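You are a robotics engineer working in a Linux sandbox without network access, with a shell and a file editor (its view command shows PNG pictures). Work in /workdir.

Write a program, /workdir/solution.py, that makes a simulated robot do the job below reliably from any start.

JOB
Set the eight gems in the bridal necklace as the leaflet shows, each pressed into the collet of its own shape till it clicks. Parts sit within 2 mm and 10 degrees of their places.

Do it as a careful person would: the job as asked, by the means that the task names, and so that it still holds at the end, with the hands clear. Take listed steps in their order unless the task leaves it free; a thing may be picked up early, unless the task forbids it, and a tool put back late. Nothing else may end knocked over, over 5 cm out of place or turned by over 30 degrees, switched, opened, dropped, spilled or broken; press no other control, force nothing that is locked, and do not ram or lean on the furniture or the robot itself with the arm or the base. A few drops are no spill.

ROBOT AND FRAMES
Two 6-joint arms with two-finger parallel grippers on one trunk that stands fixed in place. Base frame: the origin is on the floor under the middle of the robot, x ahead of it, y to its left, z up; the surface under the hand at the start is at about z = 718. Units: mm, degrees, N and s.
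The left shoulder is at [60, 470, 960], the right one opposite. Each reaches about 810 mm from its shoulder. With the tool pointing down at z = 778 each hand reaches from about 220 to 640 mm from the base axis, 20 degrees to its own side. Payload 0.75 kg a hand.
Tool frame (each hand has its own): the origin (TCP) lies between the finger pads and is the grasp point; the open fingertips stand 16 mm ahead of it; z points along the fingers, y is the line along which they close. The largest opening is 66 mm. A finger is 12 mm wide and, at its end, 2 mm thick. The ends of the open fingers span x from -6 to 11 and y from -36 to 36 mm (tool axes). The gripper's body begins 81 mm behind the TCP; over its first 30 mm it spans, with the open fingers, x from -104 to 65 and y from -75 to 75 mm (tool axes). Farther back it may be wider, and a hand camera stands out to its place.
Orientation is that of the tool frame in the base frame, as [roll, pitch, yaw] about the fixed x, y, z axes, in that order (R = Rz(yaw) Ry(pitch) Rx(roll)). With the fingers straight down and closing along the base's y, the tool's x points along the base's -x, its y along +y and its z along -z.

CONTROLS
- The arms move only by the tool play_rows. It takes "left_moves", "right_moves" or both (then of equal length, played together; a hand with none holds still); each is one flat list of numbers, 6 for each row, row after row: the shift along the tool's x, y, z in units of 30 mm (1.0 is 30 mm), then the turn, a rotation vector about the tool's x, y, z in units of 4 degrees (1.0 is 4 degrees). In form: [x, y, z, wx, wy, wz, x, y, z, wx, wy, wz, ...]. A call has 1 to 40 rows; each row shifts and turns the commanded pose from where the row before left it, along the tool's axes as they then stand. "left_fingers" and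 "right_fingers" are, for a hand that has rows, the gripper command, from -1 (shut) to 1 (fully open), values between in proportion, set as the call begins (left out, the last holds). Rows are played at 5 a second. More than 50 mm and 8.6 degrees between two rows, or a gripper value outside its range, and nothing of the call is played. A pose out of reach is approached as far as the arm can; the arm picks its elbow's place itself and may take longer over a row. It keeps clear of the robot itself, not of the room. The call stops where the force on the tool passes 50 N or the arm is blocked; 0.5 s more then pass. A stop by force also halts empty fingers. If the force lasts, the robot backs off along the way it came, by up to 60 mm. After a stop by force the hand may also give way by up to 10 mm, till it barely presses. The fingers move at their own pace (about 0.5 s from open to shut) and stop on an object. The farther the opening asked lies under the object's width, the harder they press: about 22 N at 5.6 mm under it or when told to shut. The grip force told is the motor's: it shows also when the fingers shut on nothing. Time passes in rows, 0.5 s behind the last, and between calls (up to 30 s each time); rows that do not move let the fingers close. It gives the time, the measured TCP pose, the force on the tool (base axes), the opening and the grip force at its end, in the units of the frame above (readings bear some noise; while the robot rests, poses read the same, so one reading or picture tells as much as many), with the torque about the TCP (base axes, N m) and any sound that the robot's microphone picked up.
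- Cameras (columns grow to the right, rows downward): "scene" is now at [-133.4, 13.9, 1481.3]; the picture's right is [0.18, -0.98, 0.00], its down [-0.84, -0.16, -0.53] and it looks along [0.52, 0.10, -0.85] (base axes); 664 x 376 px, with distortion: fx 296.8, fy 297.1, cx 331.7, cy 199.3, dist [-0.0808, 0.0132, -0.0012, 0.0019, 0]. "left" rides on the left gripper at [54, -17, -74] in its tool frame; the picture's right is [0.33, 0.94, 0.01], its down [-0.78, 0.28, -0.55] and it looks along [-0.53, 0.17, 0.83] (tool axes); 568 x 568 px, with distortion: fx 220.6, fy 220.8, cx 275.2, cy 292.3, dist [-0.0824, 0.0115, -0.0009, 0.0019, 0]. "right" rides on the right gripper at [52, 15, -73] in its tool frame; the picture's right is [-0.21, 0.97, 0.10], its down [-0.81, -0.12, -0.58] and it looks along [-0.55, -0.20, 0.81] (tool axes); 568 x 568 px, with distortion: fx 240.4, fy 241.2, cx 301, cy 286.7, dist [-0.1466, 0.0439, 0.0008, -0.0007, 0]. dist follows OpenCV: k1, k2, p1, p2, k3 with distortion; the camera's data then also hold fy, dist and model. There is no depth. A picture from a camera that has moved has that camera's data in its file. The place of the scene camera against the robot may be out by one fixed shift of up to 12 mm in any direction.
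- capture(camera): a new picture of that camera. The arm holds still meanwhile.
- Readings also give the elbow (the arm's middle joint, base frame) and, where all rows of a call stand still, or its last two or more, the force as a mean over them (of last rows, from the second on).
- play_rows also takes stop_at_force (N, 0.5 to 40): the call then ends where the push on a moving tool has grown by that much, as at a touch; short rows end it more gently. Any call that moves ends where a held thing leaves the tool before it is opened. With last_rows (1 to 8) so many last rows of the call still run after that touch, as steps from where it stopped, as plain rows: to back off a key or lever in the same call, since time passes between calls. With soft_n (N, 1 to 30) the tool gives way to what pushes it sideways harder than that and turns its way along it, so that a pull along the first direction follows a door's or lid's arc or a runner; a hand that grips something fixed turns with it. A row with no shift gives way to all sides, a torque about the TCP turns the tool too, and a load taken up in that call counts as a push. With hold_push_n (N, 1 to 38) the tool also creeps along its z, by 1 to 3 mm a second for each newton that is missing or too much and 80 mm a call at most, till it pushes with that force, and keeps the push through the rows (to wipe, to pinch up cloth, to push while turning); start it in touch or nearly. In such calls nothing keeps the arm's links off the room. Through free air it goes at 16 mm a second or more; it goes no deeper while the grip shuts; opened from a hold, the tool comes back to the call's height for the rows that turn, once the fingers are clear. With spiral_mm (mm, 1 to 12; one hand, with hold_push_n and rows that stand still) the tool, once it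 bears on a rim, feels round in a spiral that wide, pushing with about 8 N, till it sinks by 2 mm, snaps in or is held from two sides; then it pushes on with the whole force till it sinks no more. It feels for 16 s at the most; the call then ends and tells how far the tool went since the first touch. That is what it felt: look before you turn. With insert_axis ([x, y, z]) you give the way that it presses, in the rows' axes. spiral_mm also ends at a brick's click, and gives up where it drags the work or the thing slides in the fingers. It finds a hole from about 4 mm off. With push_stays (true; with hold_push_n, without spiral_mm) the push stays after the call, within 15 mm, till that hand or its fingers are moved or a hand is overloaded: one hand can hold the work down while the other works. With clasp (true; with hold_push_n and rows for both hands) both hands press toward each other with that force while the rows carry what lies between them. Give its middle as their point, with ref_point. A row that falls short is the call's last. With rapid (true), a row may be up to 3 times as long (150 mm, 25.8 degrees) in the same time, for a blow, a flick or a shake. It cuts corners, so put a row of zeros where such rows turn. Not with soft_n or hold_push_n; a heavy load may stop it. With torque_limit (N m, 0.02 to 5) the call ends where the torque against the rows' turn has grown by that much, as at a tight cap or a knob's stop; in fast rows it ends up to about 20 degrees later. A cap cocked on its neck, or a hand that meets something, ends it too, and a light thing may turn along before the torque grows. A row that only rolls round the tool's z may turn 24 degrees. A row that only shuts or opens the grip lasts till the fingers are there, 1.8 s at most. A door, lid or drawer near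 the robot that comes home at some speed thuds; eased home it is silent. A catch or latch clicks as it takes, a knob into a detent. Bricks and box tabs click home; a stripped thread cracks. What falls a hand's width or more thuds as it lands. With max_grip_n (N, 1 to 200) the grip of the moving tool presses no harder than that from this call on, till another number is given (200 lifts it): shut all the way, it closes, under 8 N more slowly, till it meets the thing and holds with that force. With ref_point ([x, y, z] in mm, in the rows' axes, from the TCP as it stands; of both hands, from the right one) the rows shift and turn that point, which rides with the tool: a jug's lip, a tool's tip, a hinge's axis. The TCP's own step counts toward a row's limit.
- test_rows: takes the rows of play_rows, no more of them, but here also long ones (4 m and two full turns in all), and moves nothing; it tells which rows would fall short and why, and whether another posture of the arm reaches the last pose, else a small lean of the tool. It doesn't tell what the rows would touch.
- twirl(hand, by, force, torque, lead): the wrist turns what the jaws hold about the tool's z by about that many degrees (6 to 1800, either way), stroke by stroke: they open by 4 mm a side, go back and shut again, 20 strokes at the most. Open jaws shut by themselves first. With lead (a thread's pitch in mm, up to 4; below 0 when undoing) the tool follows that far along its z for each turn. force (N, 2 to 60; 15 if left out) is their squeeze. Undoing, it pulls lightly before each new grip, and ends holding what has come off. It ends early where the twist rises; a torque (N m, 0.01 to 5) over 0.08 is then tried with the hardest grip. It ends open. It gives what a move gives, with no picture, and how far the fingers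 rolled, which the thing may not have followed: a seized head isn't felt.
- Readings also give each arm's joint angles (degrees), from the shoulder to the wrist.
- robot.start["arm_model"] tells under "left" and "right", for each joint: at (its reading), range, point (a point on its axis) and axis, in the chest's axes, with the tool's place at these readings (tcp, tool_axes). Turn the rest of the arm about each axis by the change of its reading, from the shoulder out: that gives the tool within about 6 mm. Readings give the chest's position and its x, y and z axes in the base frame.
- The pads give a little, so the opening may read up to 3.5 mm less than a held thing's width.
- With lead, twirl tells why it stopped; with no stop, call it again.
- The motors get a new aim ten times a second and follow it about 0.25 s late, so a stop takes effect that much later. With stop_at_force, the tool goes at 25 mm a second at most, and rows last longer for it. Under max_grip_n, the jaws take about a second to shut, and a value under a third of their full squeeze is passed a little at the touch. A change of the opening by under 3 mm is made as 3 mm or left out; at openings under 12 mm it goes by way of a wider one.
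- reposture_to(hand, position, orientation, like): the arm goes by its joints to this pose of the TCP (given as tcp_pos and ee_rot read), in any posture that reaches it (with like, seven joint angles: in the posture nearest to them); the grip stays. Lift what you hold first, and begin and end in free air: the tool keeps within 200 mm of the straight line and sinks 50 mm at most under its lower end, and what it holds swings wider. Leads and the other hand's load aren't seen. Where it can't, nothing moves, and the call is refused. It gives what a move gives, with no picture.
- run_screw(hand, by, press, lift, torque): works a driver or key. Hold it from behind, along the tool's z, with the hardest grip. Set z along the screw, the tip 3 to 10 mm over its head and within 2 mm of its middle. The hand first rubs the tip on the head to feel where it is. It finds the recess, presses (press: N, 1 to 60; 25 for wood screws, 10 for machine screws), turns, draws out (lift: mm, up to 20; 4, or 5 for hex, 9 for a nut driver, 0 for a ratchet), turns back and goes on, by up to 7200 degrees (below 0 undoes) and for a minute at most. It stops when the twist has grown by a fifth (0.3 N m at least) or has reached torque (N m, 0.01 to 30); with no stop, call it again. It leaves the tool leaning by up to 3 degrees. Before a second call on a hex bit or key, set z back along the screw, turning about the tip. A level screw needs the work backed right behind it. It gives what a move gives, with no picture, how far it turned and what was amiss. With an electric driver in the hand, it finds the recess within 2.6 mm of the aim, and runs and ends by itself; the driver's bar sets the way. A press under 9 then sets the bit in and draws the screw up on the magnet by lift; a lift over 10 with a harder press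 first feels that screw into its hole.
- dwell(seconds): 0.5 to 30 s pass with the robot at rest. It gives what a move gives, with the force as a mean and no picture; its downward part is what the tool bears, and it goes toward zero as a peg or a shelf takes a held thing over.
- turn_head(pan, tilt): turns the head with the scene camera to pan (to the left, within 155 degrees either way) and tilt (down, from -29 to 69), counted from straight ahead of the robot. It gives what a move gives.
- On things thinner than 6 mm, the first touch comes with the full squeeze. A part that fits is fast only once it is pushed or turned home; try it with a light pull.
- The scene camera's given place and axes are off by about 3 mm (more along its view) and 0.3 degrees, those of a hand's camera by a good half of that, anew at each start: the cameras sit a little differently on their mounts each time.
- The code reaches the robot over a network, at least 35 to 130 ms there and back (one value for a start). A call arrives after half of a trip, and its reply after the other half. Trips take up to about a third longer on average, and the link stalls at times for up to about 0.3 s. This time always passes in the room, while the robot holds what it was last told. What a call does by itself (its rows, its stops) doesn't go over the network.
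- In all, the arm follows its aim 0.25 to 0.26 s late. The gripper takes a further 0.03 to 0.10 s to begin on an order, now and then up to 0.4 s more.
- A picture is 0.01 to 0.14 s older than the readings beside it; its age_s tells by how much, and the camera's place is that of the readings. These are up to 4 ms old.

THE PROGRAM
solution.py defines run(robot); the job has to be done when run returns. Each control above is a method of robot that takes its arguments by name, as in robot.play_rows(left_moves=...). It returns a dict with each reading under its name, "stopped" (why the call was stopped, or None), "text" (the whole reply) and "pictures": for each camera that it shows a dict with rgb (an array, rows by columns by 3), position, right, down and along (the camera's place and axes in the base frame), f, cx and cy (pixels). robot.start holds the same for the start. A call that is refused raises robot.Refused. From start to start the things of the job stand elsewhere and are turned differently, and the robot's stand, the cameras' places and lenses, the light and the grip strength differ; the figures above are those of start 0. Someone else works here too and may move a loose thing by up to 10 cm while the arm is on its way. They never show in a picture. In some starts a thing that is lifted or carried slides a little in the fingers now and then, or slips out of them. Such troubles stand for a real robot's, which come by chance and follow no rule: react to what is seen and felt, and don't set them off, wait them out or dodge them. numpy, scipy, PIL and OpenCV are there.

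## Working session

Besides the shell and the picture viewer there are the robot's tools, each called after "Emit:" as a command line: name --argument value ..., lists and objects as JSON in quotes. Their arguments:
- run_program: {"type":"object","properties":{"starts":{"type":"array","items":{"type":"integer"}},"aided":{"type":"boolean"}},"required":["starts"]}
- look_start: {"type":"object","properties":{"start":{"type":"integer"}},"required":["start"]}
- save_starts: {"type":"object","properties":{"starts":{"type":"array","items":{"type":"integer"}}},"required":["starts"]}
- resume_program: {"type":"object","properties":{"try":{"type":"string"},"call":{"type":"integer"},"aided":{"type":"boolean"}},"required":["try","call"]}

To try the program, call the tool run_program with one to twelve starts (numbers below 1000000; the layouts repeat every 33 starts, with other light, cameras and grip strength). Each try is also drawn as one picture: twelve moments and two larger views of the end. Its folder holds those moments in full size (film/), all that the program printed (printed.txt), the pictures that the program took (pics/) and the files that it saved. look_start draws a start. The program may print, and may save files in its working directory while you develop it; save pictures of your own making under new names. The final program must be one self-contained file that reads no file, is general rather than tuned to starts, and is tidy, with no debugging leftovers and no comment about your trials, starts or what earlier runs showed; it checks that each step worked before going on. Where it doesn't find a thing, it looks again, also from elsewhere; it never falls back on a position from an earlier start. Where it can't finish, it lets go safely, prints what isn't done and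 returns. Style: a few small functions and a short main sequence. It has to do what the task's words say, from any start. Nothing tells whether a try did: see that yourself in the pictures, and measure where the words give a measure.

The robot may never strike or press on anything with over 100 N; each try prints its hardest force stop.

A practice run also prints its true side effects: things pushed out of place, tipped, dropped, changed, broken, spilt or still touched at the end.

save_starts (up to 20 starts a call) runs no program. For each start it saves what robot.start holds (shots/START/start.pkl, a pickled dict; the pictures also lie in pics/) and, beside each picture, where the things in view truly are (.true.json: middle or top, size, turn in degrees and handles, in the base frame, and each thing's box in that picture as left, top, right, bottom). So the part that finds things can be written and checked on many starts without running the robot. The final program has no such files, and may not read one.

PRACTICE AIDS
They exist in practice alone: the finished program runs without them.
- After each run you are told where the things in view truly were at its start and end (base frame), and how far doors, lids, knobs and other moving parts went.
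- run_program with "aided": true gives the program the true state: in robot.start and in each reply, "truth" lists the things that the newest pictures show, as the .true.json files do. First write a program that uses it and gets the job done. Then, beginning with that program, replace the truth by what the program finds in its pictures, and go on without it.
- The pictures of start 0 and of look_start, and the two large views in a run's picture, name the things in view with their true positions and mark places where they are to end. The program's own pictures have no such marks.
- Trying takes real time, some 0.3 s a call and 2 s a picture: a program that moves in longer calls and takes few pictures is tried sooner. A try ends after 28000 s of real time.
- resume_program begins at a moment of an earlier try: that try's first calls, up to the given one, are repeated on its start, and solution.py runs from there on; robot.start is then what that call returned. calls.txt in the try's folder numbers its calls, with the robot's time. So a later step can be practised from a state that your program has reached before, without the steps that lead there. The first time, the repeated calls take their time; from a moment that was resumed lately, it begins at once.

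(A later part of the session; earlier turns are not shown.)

```bash
cd /workdir && cat src/a_base.py src/b_model.py src/c_view.py src/d_block.py
```

```text
"""Sets the eight gems of the bridal necklace, guided by the hand cameras.

The parts are modelled in the units of a setting block that is 250 wide; their
true size is measured at each start. Poses are 4 x 4 matrices, angles degrees.
"""
import copy
import itertools
import re
from collections import namedtuple

import cv2
import numpy as np
from scipy import ndimage
from scipy.optimize import least_squares, linear_sum_assignment
from scipy.spatial.transform import Rotation

inv, norm = np.linalg.inv, np.linalg.norm

def note(*a): pass  #DEV
def shot(*a): pass  #DEV
def keep(*a): pass  #DEV


class Trouble(Exception):
    """A step did not work out."""


class Missing(Exception):
    """A thing is not to be seen from anywhere."""


# ---------------------------------------------------------------- geometry

def rot(vector):
    return Rotation.from_rotvec(vector, degrees=True).as_matrix()


def rotvec(pose):
    return Rotation.from_matrix(pose[:3, :3]).as_rotvec(degrees=True)


def frame(place=(0, 0, 0), axes=np.eye(3)):
    pose = np.eye(4)
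    pose[:3, :3], pose[:3, 3] = axes, place
    return pose


def flat(x, y, z=0.0, yaw=0.0):
    return frame((x, y, z), rot((0, 0, yaw)))


def raised(pose, height):
    return flat(0, 0, height) @ pose


def nudged(pose, change):
    return pose @ frame(change[:3], rot(change[3:6]))


def apart(a, b):
    return norm(a[:2, 3] - b[:2, 3])


def yaw_of(pose):
    return np.degrees(np.arctan2(pose[1, 0], pose[0, 0]))


def scaled(pose, factor):
    return frame(pose[:3, 3] * factor, pose[:3, :3])


def apply(pose, points):
    return np.asarray(points) @ pose[:3, :3].T + pose[:3, 3]


def unit(vectors):
    return vectors / (norm(vectors, axis=-1, keepdims=True) + 1e-12)


def wrap(angle, period=360):
    return (angle + period / 2) % period - period / 2


def at_height(points, z):
    return np.c_[points, np.full(len(points), z)]


def arc(radius, angles, centre=(0, 0)):
    return radius * np.c_[np.cos(np.radians(angles)), np.sin(np.radians(angles))] + centre


def grown(outline, margin):
    """An anticlockwise polygon with each side moved outward by margin."""
    along = unit(np.roll(outline, -1, 0) - outline)
    out = np.c_[along[:, 1], -along[:, 0]]
    before = np.roll(out, 1, 0)
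    return outline + margin * (out + before) / (1 + (out * before).sum(1))[:, None]


def along_sides(corners, spacing, closed=True):
    """Points on the sides of a polygon, each with the normal to its left."""
    rows = []
    for a, b in list(zip(corners, np.roll(corners, -1, 0)))[:None if closed else -1]:
        count = max(1, int(norm(b - a) / spacing))
        dx, dy = unit(b - a)
        rows += [[*(a + (b - a) * (i + 1) / (count + 1)), -dy, dx] for i in range(count)]
    return np.array(rows)


def box(xs, ys, zs):
    return np.array(list(itertools.product(xs, ys, zs)), float)


def mirrored(right_half):
    return np.r_[right_half, right_half[::-1] * [-1, 1]]


# ---------------------------------------------------------------- the parts

# repeat: the turn after which the gem looks the same; grips: the directions across which the fingers
# can hold it, each with a cost (the first is also the axis that it is tilted about); edges: the directions
# of the sides that it can stand on; waist: the middle of its widest part; seats: its collets;
# tilt: 0 if it lies upright, 90 on its edge, 180 upside down.
Kind = namedtuple("Kind", "name colour outline repeat grips edges waist seats tilt", defaults=[0])

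DROP = np.insert(mirrored(np.array([(4.04, -15.75), (9.43, -11.28), (10.87, -4.31), (7.45, 4.82)])), 4, (0, 15.75), 0)
SQUARE = mirrored(np.array([(6.5, -9.5), (9.5, -6.5), (9.5, 6.5), (6.5, 9.5)]))
TWELVE = arc(1, np.arange(12) * 30)

# In the order of the leaflet's steps.
KINDS = [
    Kind("oval", "red", TWELVE * (14.7, 10.5), 180, {0: 0.5, 90: 0}, [-11, 11], (0, 0), [(0, -31.1)]),
    Kind("drop", "green", DROP, 360, {0: 0, 90: 2, 180: 0, 270: 2}, [0, -110, 110], (0, -3.8), [(0, -75.85)]),
    Kind("round", "white", TWELVE * 10.2, 30, {15: 0, 0: 1}, [15], (0, 0), [(-39, -21.35), (39, -21.35)]),
    Kind("square", "red", SQUARE, 90, {0: 0, 45: 3}, [0], (0, 0), [(-66.3, 1.95), (66.3, 1.95)]),
    Kind("small round", "green", TWELVE * 8, 30, {15: 0, 0: 1}, [15], (0, 0), [(-80.55, 31.75), (80.55, 31.75)]),
]
GEM_RINGS = [(0, 0.92), (2.4, 1), (8.3, 1), (10.6, 0.82), (12.2, 0.5)]  # height, share of the outline
GILT_Z, WAIST_Z, TOP_Z = 2.4, 5.4, 12.2  # of a gem: where its gilt back ends, the middle of its sides, its table
BLOCK = np.array([(125, 112.5), (-125, 112.5), (-125, -112.5), (125, -112.5)])
BLOCK_SIDE = np.r_[arc(3, [-75, -50, -25, 0], (-3, 3)), arc(3, [0, 25, 50], (-3, 19)),
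                   arc(1.5, [45, 65, 85], (-5.5, 24.5))]  # outward offset, height
VELVET_Z, PLATE_Z, RIM_Z, PLAY = 26, 27.6, 31.5, 1.03
LOOSE_Z = 29.1  # of a gem that lies in its collet but is not pressed home
COLLAR = np.r_[arc(97.55, np.linspace(179.2, 360.8, 61), (0, 46.9)),
               arc(68.2, np.linspace(353.5, 186.5, 51), (0, 57.1))]
PENDANT = grown(KINDS[1].outline, 6.28) + KINDS[1].seats[0]
HOLES = [grown(kind.outline, PLAY) + seat for kind in KINDS for seat in kind.seats]
PEARLS = at_height(mirrored(arc(np.polyval([-0.00168, 0.0516, 100.41], np.arange(27))[:, None],
                                np.polyval([-0.00274, 3.223, -82.01], np.arange(27)), (0, 46.75))), 28.45)

# Corners of one finger in the tool's axes, from its tip up, with y counted outward from its pad.
FINGER = np.concatenate([box(xs, (0, thick), [z]) for z, xs, thick in
                         [(16, (-1.7, 9), 0.66), (-14, (-5, 15.3), 12.7), (-42, (-9, 24), 23), (-81, (-13, 37), 25)]])
KNUCKLE = np.array([-11, 18, -9])
TIP = np.array([3.6, 0, 16])
HOUSING = np.r_[box((-104, -60), (-21, 21), (-96, -125)), box((-30, 37), (-75, 75), (-81, -111))]
CAMERA = box((-13, 13), (-13, 13), (-25, 6))  # round its lens
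STAND = np.array([173, 837])  # the hands keep ahead of this x or above this z
DOWN = np.diag([-1.0, 1, -1])


def hinge(kind):
    return next(iter(kind.grips))


def tilted(kind, angle):
    return frame(axes=rot(angle * rot((0, 0, hinge(kind)))[:, 0]))


def gem_rings(kind):
    middle = 0.58 * kind.outline.mean(0)
    return np.array([at_height(middle + (kind.outline - middle) * share, z) for z, share in GEM_RINGS])


def attitude(kind):
    """The gem's own axes in those of the place that it lies on."""
    pose = tilted(kind, kind.tilt) @ flat(0, 0, -WAIST_Z)
    return raised(pose, -apply(pose, gem_rings(kind))[..., 2].min())


def gem_corners(kind):
    """The corners of the part that stands out in a picture: the stone, the whole gem or its gilt back."""
    rings = gem_rings(kind)
    return apply(attitude(kind), np.concatenate({0: rings[1:], 90: rings, 180: rings[:2]}[kind.tilt]))


def upright(kind):
    return next(other for other in KINDS if other.name == kind.name)


def on_edge(kind, edge):
    return upright(kind)._replace(tilt=90, grips={edge: 0, edge + 180: 0}, repeat=360, waist=(0, 0))


def fallen(kind):
    """The other ways that an upright kind of gem may lie."""
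    grips = {hinge(kind): 0, hinge(kind) + 180: 0}
    upside_down = kind._replace(tilt=180, grips=grips, colour="gold", waist=np.negative(kind.waist))
    return [upside_down] + [on_edge(kind, edge) for edge in kind.edges]


def tipping(kind):
    """The turn that takes a gem from its table onto its edge; it falls the last bit."""
    return tilted(kind, 3) @ attitude(on_edge(kind, hinge(kind))) @ inv(attitude(kind))


def finger_corners(gap, corners=FINGER):
    return [(corners + (0, gap / 2, 0)) * (1, side, 1) for side in (1, -1)]


# ---------------------------------------------------------------- pictures

class View:
    """One picture with its lens; `free` marks the pixels that nothing hides."""

    def __init__(self, picture):
        self.rgb = cv2.GaussianBlur(np.asarray(picture["rgb"], np.float32), (0, 0), 0.6)
        self.focal = np.array([picture["f"], picture.get("fy", picture["f"])])
        self.centre = np.array([picture["cx"], picture["cy"]])
        self.dist = np.array(picture.get("dist", np.zeros(5)), float)
        axes = np.array([picture["right"], picture["down"], picture["along"]]).T
        self.read = frame(picture["position"], Rotation.from_matrix(axes).as_matrix())
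        self.free = np.zeros(self.rgb.shape[:2], np.float32)
        self.free[3:-3, 3:-3] = 1
        self.place, self.has_block = self.read, False

    def pixels(self, pose, points):
        """Where the points of a body show, given its pose in the camera's axes."""
        c = apply(pose, points)
        depth = np.maximum(c[..., 2], np.hypot(c[..., 0], c[..., 1]) / 3 + 1e-6)
        x, y = c[..., 0] / depth, c[..., 1] / depth
        k1, k2, p1, p2, k3 = self.dist
        r = np.minimum(x * x + y * y, 3.5)
        g = 1 + r * (k1 + r * (k2 + r * k3))
        return np.stack([x * g + 2 * p1 * x * y + p2 * (r + 2 * x * x),
                         y * g + 2 * p2 * x * y + p1 * (r + 2 * y * y)], -1) * self.focal + self.centre

    def shows(self, pose, points):
        c = apply(pose, points)
        ahead = np.hypot(c[..., 0], c[..., 1]) < 1.75 * c[..., 2]
        return ahead & (sample(self.free, self.pixels(pose, points)) > 0.99)

    def covered(self, pose, corners, margin=0):
        """The pixels that a convex body covers."""
        between = [corners * t + corners[:, None] * (1 - t) for t in (0.2, 0.5)]
        pixels = self.pixels(pose, np.reshape(between, (-1, 3)))
        hull = cv2.convexHull(pixels.round().astype(np.int32))
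        mask = cv2.fillConvexPoly(np.zeros(self.free.shape, np.uint8), hull, 1)
        return cv2.polylines(mask, [hull], True, 1, 2 * margin + 1) > 0

    def hide(self, pose, corners, margin=3):
        self.free[self.covered(pose, corners, margin)] = 0

    def from_above(self, pose, xs, ys, z):
        """The colours on a level grid of a body, and which of them are in view."""
        grid = np.stack([*np.meshgrid(xs, ys), np.full((len(ys), len(xs)), z)], -1)
        return sample(self.rgb, self.pixels(pose, grid)), self.shows(pose, grid)


def sample(image, pixels):
    grid = np.asarray(pixels, np.float32)
    grid = grid.reshape(len(grid) if grid.ndim > 1 else 1, -1, 2)
    values = cv2.remap(image, grid, None, cv2.INTER_LINEAR, borderMode=cv2.BORDER_REPLICATE)
    return values.reshape(np.shape(pixels)[:-1] + image.shape[2:])


def peak_offset(before, peak, after):
    return np.clip(0.5 * (before - after) / np.minimum(before - 2 * peak + after, -1e-9), -1, 1)


def strongest(response, steps, least):
    """For each row the place of its best peak, nearer ones favoured, and its strength."""
    inner = response[:, 1:-1]
    peaks = inner * (inner >= response[:, :-2]) * (inner > response[:, 2:]) * (inner > least)
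    best = (peaks / (1 + 2 * (steps[1:-1] / steps[-1]) ** 2)).argmax(1)
    rows = np.arange(len(best))
    fine = peak_offset(*(response[rows, best + i] for i in range(3)))
    return steps[best + 1] + fine * (steps[1] - steps[0]), peaks[rows, best]


def picture_normals(view, pose, points, tangents, sides):
    """Pixels of edge points and the normals there that point to the given side."""
    pixels = view.pixels(pose, points)
    along = unit(view.pixels(pose, points + 0.1 * tangents) - pixels)
    normals = np.c_[along[:, 1], -along[:, 0]]
    towards = ((view.pixels(pose, points + 0.1 * sides) - pixels) * normals).sum(1)
    return pixels, normals * np.sign(towards)[:, None]


def robust_fit(misfit, spreads, tolerance, start=None):
    """Gauss-Newton with Cauchy weights; spreads are the prior sizes of the unknowns."""
    spreads = np.asarray(spreads, float)
    x = np.zeros(len(spreads)) if start is None else np.array(start, float)
    error = misfit(x)
    slopes = np.array([(misfit(x + step) - error) / 1e-3 for step in 1e-3 * np.eye(len(x))]).T
    prior, change = (tolerance / spreads) ** 2, np.zeros(len(x))
    for width in tolerance * np.array([4, 3, 2, 1.5, 1, 1, 1, 1]):
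        weighted = slopes.T / (1 + ((error + slopes @ change) / width) ** 2)
        change = -np.linalg.solve(weighted @ slopes + np.diag(prior), weighted @ error + prior * x)
    return x + change


def correlate(image, pattern):
    return cv2.matchTemplate(np.float32(image), np.float32(pattern), cv2.TM_CCORR)


def masked_match(image, valid, pattern, inside):
    """Correlation of a pattern with the valid pixels, less where few of them overlap."""
    def total(a, b):
        return correlate(a * valid, b * inside)

    count = np.maximum(total(1, 1), 1)
    a, b = total(image, 1), total(1, pattern)
    spread = (total(image ** 2, 1) - a * a / count + 1) * (total(1, pattern ** 2) - b * b / count + 1)
    correlation = (total(image, pattern) - a * b / count) / np.sqrt(np.maximum(spread, 1))
    return correlation * (count / inside.sum()) ** 0.3


def outline_of(view, pose, corners, count=64):
    """Points spread along the outline of a convex body, their pixels and outward normals."""
    seen = view.pixels(pose, corners)
    a = cv2.convexHull(np.float32(seen), returnPoints=False).ravel()
    b = np.roll(a, -1)
    walked = np.r_[0, np.cumsum(norm(seen[b] - seen[a], axis=1))]
    side, share = np.divmod(np.interp((np.arange(count) + 0.5) / count, walked / walked[-1],
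                                      np.arange(len(walked))), 1)
    a, b = a[side.astype(int)], b[side.astype(int)]
    points = corners[a] + share[:, None] * (corners[b] - corners[a])
    return points, view.pixels(pose, points), unit(seen[b] - seen[a])[:, ::-1] * (1, -1)


def fit_outline(view, image, bodies, guess, spreads, reaches, least):
    """Fits convex bodies that are brighter in the image than what is round them.

    spreads: how far they may be shifted along and turned about their own axes.
    Gives their pose in the camera's axes and the share of the outline that agrees.
    """
    x = np.zeros(7)  # shift, turn, and by how many pixels the outline looks thinner
    for reach in reaches:
        pose = nudged(guess, x)
        points, pixels, normals = map(np.concatenate, zip(*(outline_of(view, pose, b) for b in bodies)))
        visible = view.shows(pose, points)
        steps = np.arange(-reach, reach + 0.01, 0.5)
        profiles = sample(image, pixels[:, None] + steps[:, None] * normals[:, None])
        offsets, fall = strongest(-ndimage.gaussian_filter1d(profiles, 1, order=1, mode="nearest"), steps, least)
        found, edges = visible & (fall > 0), pixels + offsets[:, None] * normals

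        def misfit(x):
            return (((view.pixels(nudged(guess, x), points) - edges) * normals).sum(1) - x[6])[found]

        x = robust_fit(misfit, np.divide([*spreads, 0.5], 3), max(0.4, reach / 5), x)
    return nudged(guess, x), (abs(misfit(x)) < 0.7).sum() / max(visible.sum(), len(points) / 3)


# ---------------------------------------------------------------- seeing the block

GOLD_EDGES = np.concatenate(
    [at_height(along_sides(outline, 3.5), PLATE_Z) for outline in (COLLAR, PENDANT)]
    + [at_height(along_sides(hole[::-1], 2.3), RIM_Z) for hole in HOLES])
BLOCK_EDGES = along_sides(BLOCK[::-1].astype(float), 7)


def block_pattern(yaw, size, cell):
    """The brightness of the block from above, and which cells belong to it."""
    half = int(195 / cell)
    pattern = np.zeros((2 * half + 1,) * 2, np.uint8)
    layers = [(grown(BLOCK, 12), 250), (BLOCK, 20), (COLLAR, 220), (PENDANT, 220)]
    for outline, shade in layers + [(hole, 70) for hole in HOLES]:
        corners = apply(flat(0, 0, 0, yaw), at_height(outline, 0))[:, :2] * size / cell + half
        cv2.fillPoly(pattern, [(corners * 16).round().astype(np.int32)], shade, shift=4)
    return cv2.GaussianBlur(pattern / 200, (0, 0), 0.8), pattern > 0


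def detail(image, valid, width):
    """An image less most of its local mean."""
    weight = cv2.GaussianBlur(np.float32(valid), (0, 0), width) + 1e-3
    mean = cv2.GaussianBlur(np.float32(image * valid), (0, 0), width) / weight
    return image - 0.8 * mean - 0.2 * image[valid].mean()


def search_block(view, guess, shift, yaws, cell):
    """The pose near a guess at which the block's pattern matches best."""
    steps = np.arange(-int((195 + shift) / cell), int((195 + shift) / cell) + 1) * cell
    colours, valid = view.from_above(guess, steps, steps, PLATE_Z)
    if not valid.any():
        return guess
    image = detail(np.log(colours[..., 1] + 15), valid, 14 / cell)
    tries = []
    for yaw, size in itertools.product(yaws, (0.92, 0.96, 1, 1.04, 1.08)):
        pattern, inside = block_pattern(yaw, size, cell)
        score = masked_match(image, valid, detail(pattern, inside, 14 / cell), inside)
        _, best, _, place = cv2.minMaxLoc(score)
        tries.append((best, *((np.array(place) - len(score) // 2) * cell), yaw, size))
    _, x, y, yaw, size = max(tries)
    return scaled(guess @ flat(x, y, PLATE_Z, yaw), 1 / size) @ flat(0, 0, -PLATE_Z)


def block_edges(pose, sharp_only):
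    """Points on the block's edges as this pose shows them, and their brighter sides."""
    eye = inv(pose)[:3, 3]
    gold = GOLD_EDGES
    if sharp_only:
        gold = gold[((eye[:2] - gold[:, :2]) * gold[:, 2:4]).sum(1) > -0.05 * eye[2]]
    outside = ((eye[:2] - BLOCK_EDGES[:, :2]) * BLOCK_EDGES[:, 2:]).sum(1)
    rim = BLOCK_SIDE[((BLOCK_SIDE[:, 0] - outside[:, None]) / (eye[2] - BLOCK_SIDE[:, 1])).argmax(1)]
    outline = np.c_[BLOCK_EDGES[:, :2] + rim[:, :1] * BLOCK_EDGES[:, 2:], rim[:, 1]]
    return np.r_[gold[:, [0, 1, 4]], outline], at_height(np.r_[gold[:, 2:4], BLOCK_EDGES[:, 2:]], 0)


def find_pearls(view, pose):
    """The seed pearls that show near their expected places, and their pixels."""
    sight = unit(PEARLS - inv(pose)[:3, 3])
    across = unit(np.cross(sight, (0, 1, 0)))
    up = np.cross(sight, across)
    a, b = np.meshgrid(*[np.linspace(-6, 6, 25)] * 2)
    patches = PEARLS[:, None, None] + a[..., None] * across[:, None, None] + b[..., None] * up[:, None, None]
    shade = 16 * np.sqrt(sample(view.rgb, view.pixels(pose, patches))[..., 2])
    spot = ndimage.gaussian_filter(shade, (0, 2, 2)) - ndimage.gaussian_filter(shade, (0, 3.4, 3.4))
    n = np.arange(len(PEARLS))
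    i, j = np.divmod(np.where(np.hypot(a, b) < 2.8, spot, -99).reshape(len(n), -1).argmax(1), 25)
    peak = spot[n, i, j]
    da = a[i, j] + 0.5 * peak_offset(spot[n, i, j - 1], peak, spot[n, i, j + 1])
    db = b[i, j] + 0.5 * peak_offset(spot[n, i - 1, j], peak, spot[n, i + 1, j])
    apart = norm(np.gradient(view.pixels(pose, PEARLS), axis=0), axis=1) > 5
    found = view.shows(pose, PEARLS) & apart & (peak > 6) & (np.hypot(da, db) < 2.2)
    return PEARLS[found], view.pixels(pose, PEARLS + da[:, None] * across + db[:, None] * up)[found]


def fit_block(view, guess, tilt_doubt):
    """Refines the block's pose in the camera's axes; also gives the share of edges that agree."""
    x = np.zeros(7)
    for reach in (10, 7, 5, 3, 2.5, 2.5):
        pose = nudged(guess, x)
        points, sides = block_edges(pose, reach < 4)
        visible = view.shows(pose, points)
        if visible.sum() < 50:
            return pose, 0
        points, sides = points[visible], sides[visible]
        pixels, normals = picture_normals(view, pose, points, np.cross(sides, (0, 0, 1)), sides)
        steps = np.arange(-reach, reach + 0.01, 0.5)
        green = sample(view.rgb, pixels[:, None] + steps[:, None] * normals[:, None])[..., 1]
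        offsets, strength = strongest(ndimage.gaussian_filter1d(green, 1, order=1, mode="nearest"), steps, 2)
        found, edges = strength > 0, pixels + offsets[:, None] * normals
        pearls, spots = find_pearls(view, pose) if reach < 4 else (PEARLS[:0], np.zeros((0, 2)))

        def misfit(x):
            across = ((view.pixels(nudged(guess, x), points) - edges) * normals).sum(1) + x[6] - 0.2
            return np.r_[across[found], (view.pixels(nudged(guess, x), pearls) - spots).ravel()]

        x = robust_fit(misfit, [20, 20, 20, tilt_doubt, tilt_doubt, 6, 0.1], max(0.35, reach / 4 - 0.5), x)
    return nudged(guess, x), (abs(misfit(x)[:found.sum()]) < 0.8).sum() / np.mean([found.sum(), len(points)])


def see_block(view, guess, shift, turn, tilt_doubt=3.0):
    """The block's pose in the camera's axes, or None where it does not show well enough."""
    def fit_from(start):
        pose, agreeing = fit_block(view, start, tilt_doubt)
        wrong_height = abs(inv(pose)[2, 3] - inv(guess)[2, 3]) > 3 + 18 * tilt_doubt
        return pose, agreeing - 0.25 * wrong_height

    fits = [fit_from(guess)]
    for wide, enough in ((False, 0.8), (True, 0.68)):
        if max(fit[1] for fit in fits) > enough:
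            break
        start = search_block(view, guess, shift, range(-turn, turn + 1, 6), 3) if wide else guess
        fits.append(fit_from(search_block(view, start, 15, (-3, 0, 3), 1.5)))
        fits.append(fit_from(fits[-1][0]))
    pose, agreeing = max(fits, key=lambda fit: fit[1])
    view.agreeing = agreeing  #DEV
    return pose if agreeing > 0.68 else None
```

```bash
cd /workdir && cat src/e_gem.py src/f_arm.py
```

```text
# ---------------------------------------------------------------- seeing a gem

def gilt(colours, ground=None):
    """How golden colours are, from 0 to 1; given the ground's colour, the glare of a mirrored lamp counts too."""
    hue, saturation, _ = cv2.split(cv2.cvtColor(colours, cv2.COLOR_RGB2HSV))
    golden = np.clip((27 - abs(hue - 42)) / 8, 0, 1) * np.clip(4 * saturation - 1.2, 0, 1)
    if ground is None:
        return golden
    return np.minimum(golden + np.maximum(colours[..., 1] - max(ground[1] + 12, 175), 0) / 25, 1)


def ground_at(view, level):
    colours, valid = view.from_above(level, *[np.arange(-26, 27, 2)] * 2, 0)
    return np.median(colours[valid | ~valid.any()], 0)


def tinted(view, kind, level):
    """An image in which such a gem is bright, and the table, gold or velvet round a level's origin less so."""
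    if kind.tilt == 90:
        return 16 * norm(np.sqrt(view.rgb) - np.sqrt(ground_at(view, level)), axis=-1)
    if kind.tilt == 180:
        return 80 * cv2.GaussianBlur(gilt(view.rgb, ground_at(view, level)), (0, 0), 0.6)
    red, green, blue = np.moveaxis(view.rgb, -1, 0)
    if kind.colour == "white":
        warmth = np.sqrt(red + 5) - np.sqrt(blue + 5)
        return 16 * (np.sqrt(blue + 5) - 3 * abs(warmth - 1.4))
    tint = green - red if kind.colour == "green" else red - green - 0.6 * np.maximum(green - blue, 0)
    return 16 * np.sqrt(np.maximum(tint, 0) + 5)


def gilding_misfit(view, kind, pose):
    """The share of a gem's picture that is golden where it should be stone, or the other way round."""
    own, rings = pose @ attitude(kind), gem_rings(kind)
    back, stone = (view.covered(own, np.concatenate(part)) for part in (rings[:2], rings[1:]))
    expected = back if inv(own)[2, 3] < GILT_Z else ~stone
    shown = (back | stone) & (view.free > 0)
    wrong = np.where(expected, 1 - gilt(view.rgb, ground_at(view, pose)), gilt(view.rgb))
    return wrong[shown].sum() / (shown.sum() + 1)


def gem_likeness(view, level, colour, reach, on_block):
    """How much each 2 mm cell of a level surface looks like the middle of a gem, and which are in view."""
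    mixes = {"red": (10, -10, 0), "green": (-12, 12, 0), "white": (-2, 0, 6) if on_block else (16, 32, 32)}
    steps, radius = np.arange(-reach - 26, reach + 27, 2), np.hypot(*np.mgrid[-26:27:2, -26:27:2])
    colours, valid = view.from_above(level, steps, steps, 9.5)
    if colour == "gold":
        shade = 10 * gilt(colours, ground_at(view, level) if reach < 50 else None)
    else:
        shade = np.log(colours / 200 + 0.15) @ mixes[colour]

    def mean(image, inner, outer):
        ring = (radius >= inner) & (radius < outer)
        return correlate(valid * image, ring) / np.maximum(correlate(valid, ring), 1)

    contrast = np.maximum(mean(shade, 0, 7.5) - mean(shade, 10, 15), 0)
    clutter = 1 if on_block else 1 + abs(mean(shade ** 2, 18, 26) - mean(shade, 18, 26) ** 2)
    valid = ndimage.minimum_filter(valid, 7)[13:-13, 13:-13]
    return valid * contrast ** 2 / (contrast ** 2 + 6 * clutter), valid


def peaks(score, least):
    """The places of a score grid's peaks, from its middle, the highest first."""
    cells = np.argwhere((score > least) & (score == ndimage.maximum_filter(score, 17)))
    return [2.0 * (cell[::-1] - len(score) // 2) for cell in sorted(cells, key=lambda cell: -score[tuple(cell)])]


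def search_gem(view, image, corners, level, yaws, sizes):
    """The upright pose near the origin of a level surface at which a gem's outline matches best."""
    slope = np.stack([ndimage.gaussian_filter(image, 1, order) for order in ((0, 1), (1, 0))], -1)
    slope *= view.free[..., None] / np.sqrt(norm(slope, axis=-1, keepdims=True) + 1)
    places = at_height(np.mgrid[-5:5.1:0.625, -5:5.1:0.625].reshape(2, -1).T, 9.5)
    middles, tries = view.pixels(level, places), []
    for yaw in yaws:
        _, pixels, normals = outline_of(view, level @ flat(0, 0, 0, yaw), corners, 32)
        for size in sizes:
            along = sample(slope, middles[:, None] + (pixels - middles[len(places) // 2]) * size)
            score = -np.einsum("ijk,jk->i", along, normals)
            tries.append((score.max(), *places[score.argmax()], yaw, size))
    *place, size = max(tries)[1:]
    return scaled(level @ flat(*place), 1 / size) @ flat(0, 0, -9.5)


def see_gem(view, kind, level, height_doubt):
    """A gem's pose in the camera's axes and the share of its outline that agrees."""
    image, corners = tinted(view, kind, level), gem_corners(kind)
    count = round(height_doubt / inv(level)[2, 3] / 0.035)
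    guess = search_gem(view, image, corners, level, range(0, kind.repeat, 6), 1.035 ** np.arange(-count, count + 1))
    spreads = (10, 10, height_doubt, 1, 1, 15)
    if kind.tilt == 90:
        guess = min(guess, guess @ flat(0, 0, 0, 180), key=lambda pose: gilding_misfit(view, kind, pose))
    return fit_outline(view, image, [corners], guess, spreads, (3, 2.5, 2, 2), 0.25)


def see_back(views, poses, kind, reach):
    """An upside-down gem near the origin of a level that each view knows exactly, even against the gold.

    At the height of its back the views agree on a smooth, golden patch with a sharp rim.
    Gives how well they agree, and its pose on the level.
    """
    steps = np.arange(-reach - 20, reach + 21)
    layers = [view.from_above(pose, steps, steps, TOP_Z) for view, pose in zip(views, poses)]

    def mean(feature):
        return sum(valid * feature(colours) for colours, valid in layers) / (sum(valid for _, valid in layers) + 0.3)

    gold = mean(lambda colours: gilt(colours, np.zeros(3))) ** 3 * np.minimum(4 * mean(gilt), 1)
    sharp = mean(lambda colours: np.minimum(norm(np.gradient(np.sqrt(colours), axis=(0, 1)), axis=(0, 3)), 1))
    tries = []
    for yaw in range(0, kind.repeat, 6):
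        corners = apply(flat(20, 20, 0, yaw), gem_corners(kind))[:len(kind.outline), :2]
        back = cv2.fillPoly(np.zeros((41, 41), np.uint8), [np.int32(corners * 16)], 1, shift=4)
        inner, rim = cv2.erode(back, None, iterations=2), ndimage.binary_dilation(back) ^ ndimage.binary_erosion(back)
        score = correlate(gold, inner / inner.sum()) * correlate(sharp, rim / rim.sum() - inner / inner.sum())
        _, best, _, (x, y) = cv2.minMaxLoc(score)
        tries.append((best, x - reach, y - reach, yaw))
    best, x, y, yaw = max(tries)
    return np.clip(2.5 * (best - 0.15), 0, 1), flat(x, y, 0, yaw)


# ---------------------------------------------------------------- an arm

JOINTS = [0, 1, 3, 4, 5, 6]  # waist, shoulder, elbow, forearm roll, wrist pitch, wrist roll
SLACK = np.array([0.15, 0.2, 0.42, 0.22, 0.28, 0.2])  # by how much friction makes each joint trail
SLACK_PER_MM = np.array([0, 0.0013, 0, 0, 0, 0])  # of reach
LOWEST, HIGHEST = np.array([-170, -100, 14, -100, 8, -174]), np.array([170, 69.8, 175, 100, 124, 174])
RUN_UP = np.array([0.25, 0.2, 0.4, 0.4, 0.4, 0.4])
STIFFNESS = np.array([5000, 4800, 5300, 4000, 6000, 4000])  # N mm per degree


def angle_about(axis, a, b):
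    return np.degrees(np.arctan2(np.linalg.det([axis, a, b]), a @ b - (a @ axis) * (b @ axis)))


def rows_for(a, b, shift, turn):
    """How many rows it takes from one pose to another, at this shift or turn a row."""
    return max(norm(b[:3, 3] - a[:3, 3]) / shift, norm(rotvec(inv(a) @ b)) / turn)


class Linkage:
    """The kinematics of one arm."""

    def __init__(self, start, side):
        model = start["arm_model"][side]
        chest = frame(start["chest position"], np.transpose(start["chest axes"]))
        self.first, points, axes = (np.array(model[key], float)[JOINTS] for key in ("at", "point", "axis"))
        self.points, self.axes = apply(chest, points), unit(axes) @ chest[:3, :3].T
        self.first_pose = chest @ frame(model["tcp"], Rotation.from_matrix(model["tool_axes"]).inv().as_matrix())

    def pose_at(self, joints):
        pose = np.eye(4)
        for turn, point in zip(rot(self.axes * (joints - self.first)[:, None]), self.points):
            pose = pose @ frame(point - turn @ point, turn)
        return pose @ self.first_pose

    def joints_for(self, pose):
        """Joint angles with the elbow up; the elbow comes out straight for a pose out of reach."""
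        axes, (shoulder, elbow, wrist) = self.axes, self.points[[1, 2, 4]]
        motion = pose @ inv(self.first_pose)
        upper, fore, goal = elbow - shoulder, wrist - elbow, apply(motion, wrist) - shoulder
        turn = np.zeros(6)
        turn[0] = angle_about(axes[0], upper + fore, goal)
        bend = (goal @ goal - upper @ upper - fore @ fore) / (2 * norm(upper) * norm(fore))
        turn[2] = np.degrees(np.arccos(np.clip(bend, -1, 1))) - angle_about(axes[2], upper, fore)
        waist, bent = rot(axes[0] * turn[0]), rot(axes[2] * turn[2])
        turn[1] = angle_about(axes[1], upper + bent @ fore, waist.T @ goal)
        rest = (waist @ rot(axes[1] * turn[1]) @ bent).T @ motion[:3, :3]
        pitch, last = angle_about(axes[4], axes[3], axes[5]), rest @ axes[5]
        turn[4] = np.sign(pitch) * np.degrees(np.arccos(np.clip(axes[3] @ last, -1, 1))) - pitch
        pitched = rot(axes[4] * turn[4])
        turn[3] = angle_about(axes[3], pitched @ axes[5], last)
        turn[5] = angle_about(axes[5], axes[4], (rot(axes[3] * turn[3]) @ pitched).T @ rest @ axes[4])
        return wrap(self.first + turn)

    def outward(self, place):
        return place[:2] - self.points[1, :2]


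class Arm:
    """One arm with its camera. Its poses are the readings put right by what it has seen."""

    def __init__(self, robot, side, sounds):
        self.robot, self.side, self.reply = robot, side, robot.start
        self.links = Linkage(robot.start, side)
        self.told = self.aimed = self.links.first  # the last command, with and without the slack
        self.sense = np.zeros(6)  # the way each joint last turned
        self.sag = np.zeros(6)
        self.sightings, self.offsets = [], np.zeros(6)
        self.base = self.usual_base = np.eye(4)  # corrections that fit the last sighting, and all of them
        self.field = View(robot.start["pictures"][side])
        self.mount = inv(self.field.read) @ self.read_pose()
        self.mishaps = []  # poses at which something went wrong
        self.white = np.ones(3, np.float32)
        self.sounds = sounds  # what the collets were heard to do since the last gem was set

    def reading(self, name):
        return np.array(self.reply[f"{self.side}_{name}"], float)

    def read_pose(self):
        axes = Rotation.from_euler("xyz", self.reading("ee_rot"), degrees=True).as_matrix()
        return frame(self.reading("tcp_pos"), axes)

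    def joints(self):
        return self.links.joints_for(self.read_pose())

    def pose(self):
        return self.base @ self.links.pose_at(self.joints() + self.offsets)

    def joints_for(self, pose):
        return self.links.joints_for(inv(self.base) @ pose) - self.offsets

    def body(self):
        return np.r_[HOUSING, CAMERA + inv(self.mount)[:3, 3]]

    def room_to_stand(self, joints):
        """How far the hand stays from the robot's own stand, as the robot reckons it."""
        return (apply(self.links.pose_at(joints), self.body())[:, ::2] - STAND).max(1).min()

    def is_at(self, pose):
        """Takes note of where the tool truly is, and learns by how much each joint's reading is off."""
        def misfit(x):
            errors = [inv(seen) @ flat(*x[6:]) @ self.links.pose_at(joints + x[:6]) for joints, seen in self.sightings]
            return np.ravel([[error[:3, 3], 4 * rotvec(error)] for error in errors])

        joints = self.joints()
        self.sightings = [old for old in self.sightings if norm(old[0] - joints) > 10] + [(joints, pose)]
        x = robust_fit(misfit, [4] * 6 + [8, 8, 8, 0.5], 1.5, [*self.offsets, 0, 0, 0, 0])
        self.offsets, self.usual_base = x[:6], flat(*x[6:])
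        self.base = pose @ inv(self.links.pose_at(joints + self.offsets))

    def listen(self, reply):
        self.sounds += re.findall("snap|click|pop", " ".join(re.findall("heard:(.*)", reply["text"])))
        return reply

    @property
    def clicked(self):
        return bool(self.sounds) and self.sounds[-1] != "pop"

    def send(self, commands, gap=None):
        """Plays joint commands as rows; gap is the opening to ask of the fingers."""
        poses = [self.links.pose_at(joints) for joints in [self.told, *commands]]
        steps = [inv(a) @ b for a, b in zip(poses, poses[1:])]
        call = {f"{self.side}_moves": np.ravel([[s[:3, 3] / 30, rotvec(s) / 4] for s in steps]).tolist()}
        if gap is not None:
            call[f"{self.side}_fingers"] = float(np.clip(gap / 33 - 1, -1, 1))
        self.reply = self.listen(self.robot.play_rows(**call))
        self.told = commands[-1]
        if self.reply["stopped"] or "out of reach" in self.reply["text"]:
            self.told = self.joints()  # the robot takes its next rows from where the tool stands
            self.break_off(self.reply["stopped"] or "it fell short")

    def break_off(self, why):
        self.aimed = self.joints()
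        self.sense = self.sag = np.zeros(6)
        raise Trouble(f"the {self.side} arm stopped: {why}")

    def follow(self, path, gap=None, trust=0.0):
        """Moves through joint angles, allowing for friction and sag; trust: how much to learn of the sag."""
        if np.any(path[-1] - self.sag < LOWEST) or np.any(path[-1] - self.sag > HIGHEST):
            raise Trouble(f"a pose is out of the {self.side} arm's reach")
        if self.room_to_stand(path[-1]) < 3:
            raise Trouble("a pose is too near the robot's stand")
        commands = [self.told]
        for joints in np.array(path) - self.sag:
            self.sense = np.clip(self.sense + (joints - self.aimed) / 0.1, -1, 1)
            self.aimed = joints
            reach = norm(self.links.outward(self.links.pose_at(joints)[:3, 3]))
            command = joints + self.sense * (SLACK + SLACK_PER_MM * reach)
            rows = rows_for(self.links.pose_at(commands[-1]), self.links.pose_at(command), 45, 8)
            commands.extend(np.linspace(commands[-1], command, int(rows) + 2)[1:])
        for first in range(1, len(commands), 40):
            self.send(commands[first:first + 40], gap)
        self.sag = self.sag + trust * (self.joints() - path[-1])
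        astray = rows_for(self.links.pose_at(self.aimed), self.read_pose(), 28, 5) > 1
        if trust and (astray or self.reading("force")[2] > 25):
            self.break_off("something is in its way")

    def move(self, *poses, gap=None, step=28):
        """Goes through the poses, the joints turning evenly and the height changing evenly between them."""
        path = [self.aimed + self.sag]
        for pose in poses:
            start, end = path[-1], self.joints_for(pose)
            rough = [self.links.pose_at(joints) for joints in np.linspace(start, end, 9)]
            rows = 8 * max(rows_for(a, b, step, 6) for a, b in zip(rough, rough[1:]))
            for share in np.linspace(0, 1, int(rows) + 2)[1:]:
                between = self.links.pose_at(start + share * (end - start))
                between[2, 3] = rough[0][2, 3] + share * (rough[-1][2, 3] - rough[0][2, 3])
                path.append(self.links.joints_for(between))
        self.follow(path[1:], gap, trust=1)

    def settle(self, pose, within, tries=6):
        """Comes down onto a pose with the same run-up in every joint, till the reading agrees."""
        goal, above = self.joints_for(pose), self.joints_for(raised(pose, 3))
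        back = above - RUN_UP * np.sign(goal - above + 0.01)
        for _ in range(tries):
            here = self.pose()
            start = self.joints_for(raised(here, max(pose[2, 3] + 3 - here[2, 3], 0)))
            self.follow([start, start, (start + back) / 2, back, back, (back + above) / 2, above, goal], trust=0.6)
            note("      settle", self.pose()[:3, 3] - pose[:3, 3])  #DEV
            if norm((self.pose()[:3, 3] - pose[:3, 3]) / within) < 1:
                break

    def sink(self, depth):
        """Lowers the aim; gives how far the tool stays above it."""
        aim = self.links.pose_at(self.aimed + self.sag)
        self.follow([self.links.joints_for(raised(aim, -d)) for d in np.linspace(0, depth, int(depth / 4) + 2)[1:]])
        return self.read_pose()[2, 3] - aim[2, 3] + depth

    def stroke(self, shift):
        """Shifts the tool slowly, bearing with a few newtons on what it has come down on."""
        start = raised(self.pose(), -8)
        way = np.array([self.joints_for(pose) for pose in np.linspace(start, shift @ start, 21)[1:]])
        self.follow(way - self.joints() + self.aimed + self.sag)

    def touch_down(self, distance):
        """Goes down till the tool rests lightly on something that is about this far below it."""
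        for depth in (distance + 3, 2, 2, 2, 2, 2):
            if self.sink(depth) > 2.4:
                return
        raise Trouble("felt nothing under the hand")

    def press(self, most):
        """Winds up the joints' springs to press straight down, harder till it clicks; then relaxes."""
        heights = [self.links.pose_at(self.joints() + step)[2, 3] for step in 0.01 * np.eye(7, 6)]
        per_newton = np.degrees(heights[6] - np.array(heights[:6])) / 0.01 / STIFFNESS
        start, force = self.told, 0
        while not self.clicked and self.reading("force")[2] < most - 2 and force < 1.5 * most:
            force += min(7, most - self.reading("force")[2])
            self.send(np.linspace(self.told, np.minimum(start + force * per_newton, HIGHEST), 3)[[1, 2, 2]])
            note("    push", round(force), self.reading("force"), self.pose()[:3, 3], self.clicked)  #DEV
        self.send(np.linspace(self.told, start, 5)[1:])

    def holds(self):
        return self.reading("finger_gap") > 8 and self.reading("finger_force") > 5

    def grip(self, gap):
        self.send([self.told] * 3, gap)

    def look(self):
        view = View(self.listen(self.robot.capture(camera=self.side))["pictures"][self.side])
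        view.rgb /= self.white
        view.place = self.pose() @ inv(self.mount)
        view.n, view.mount, view.white = self.robot.n, self.mount, self.white  #DEV
        for finger in finger_corners(self.reading("finger_gap")):
            view.hide(self.mount, finger[:12], 2)
            view.hide(self.mount, finger[8:], 4)
        return view
```

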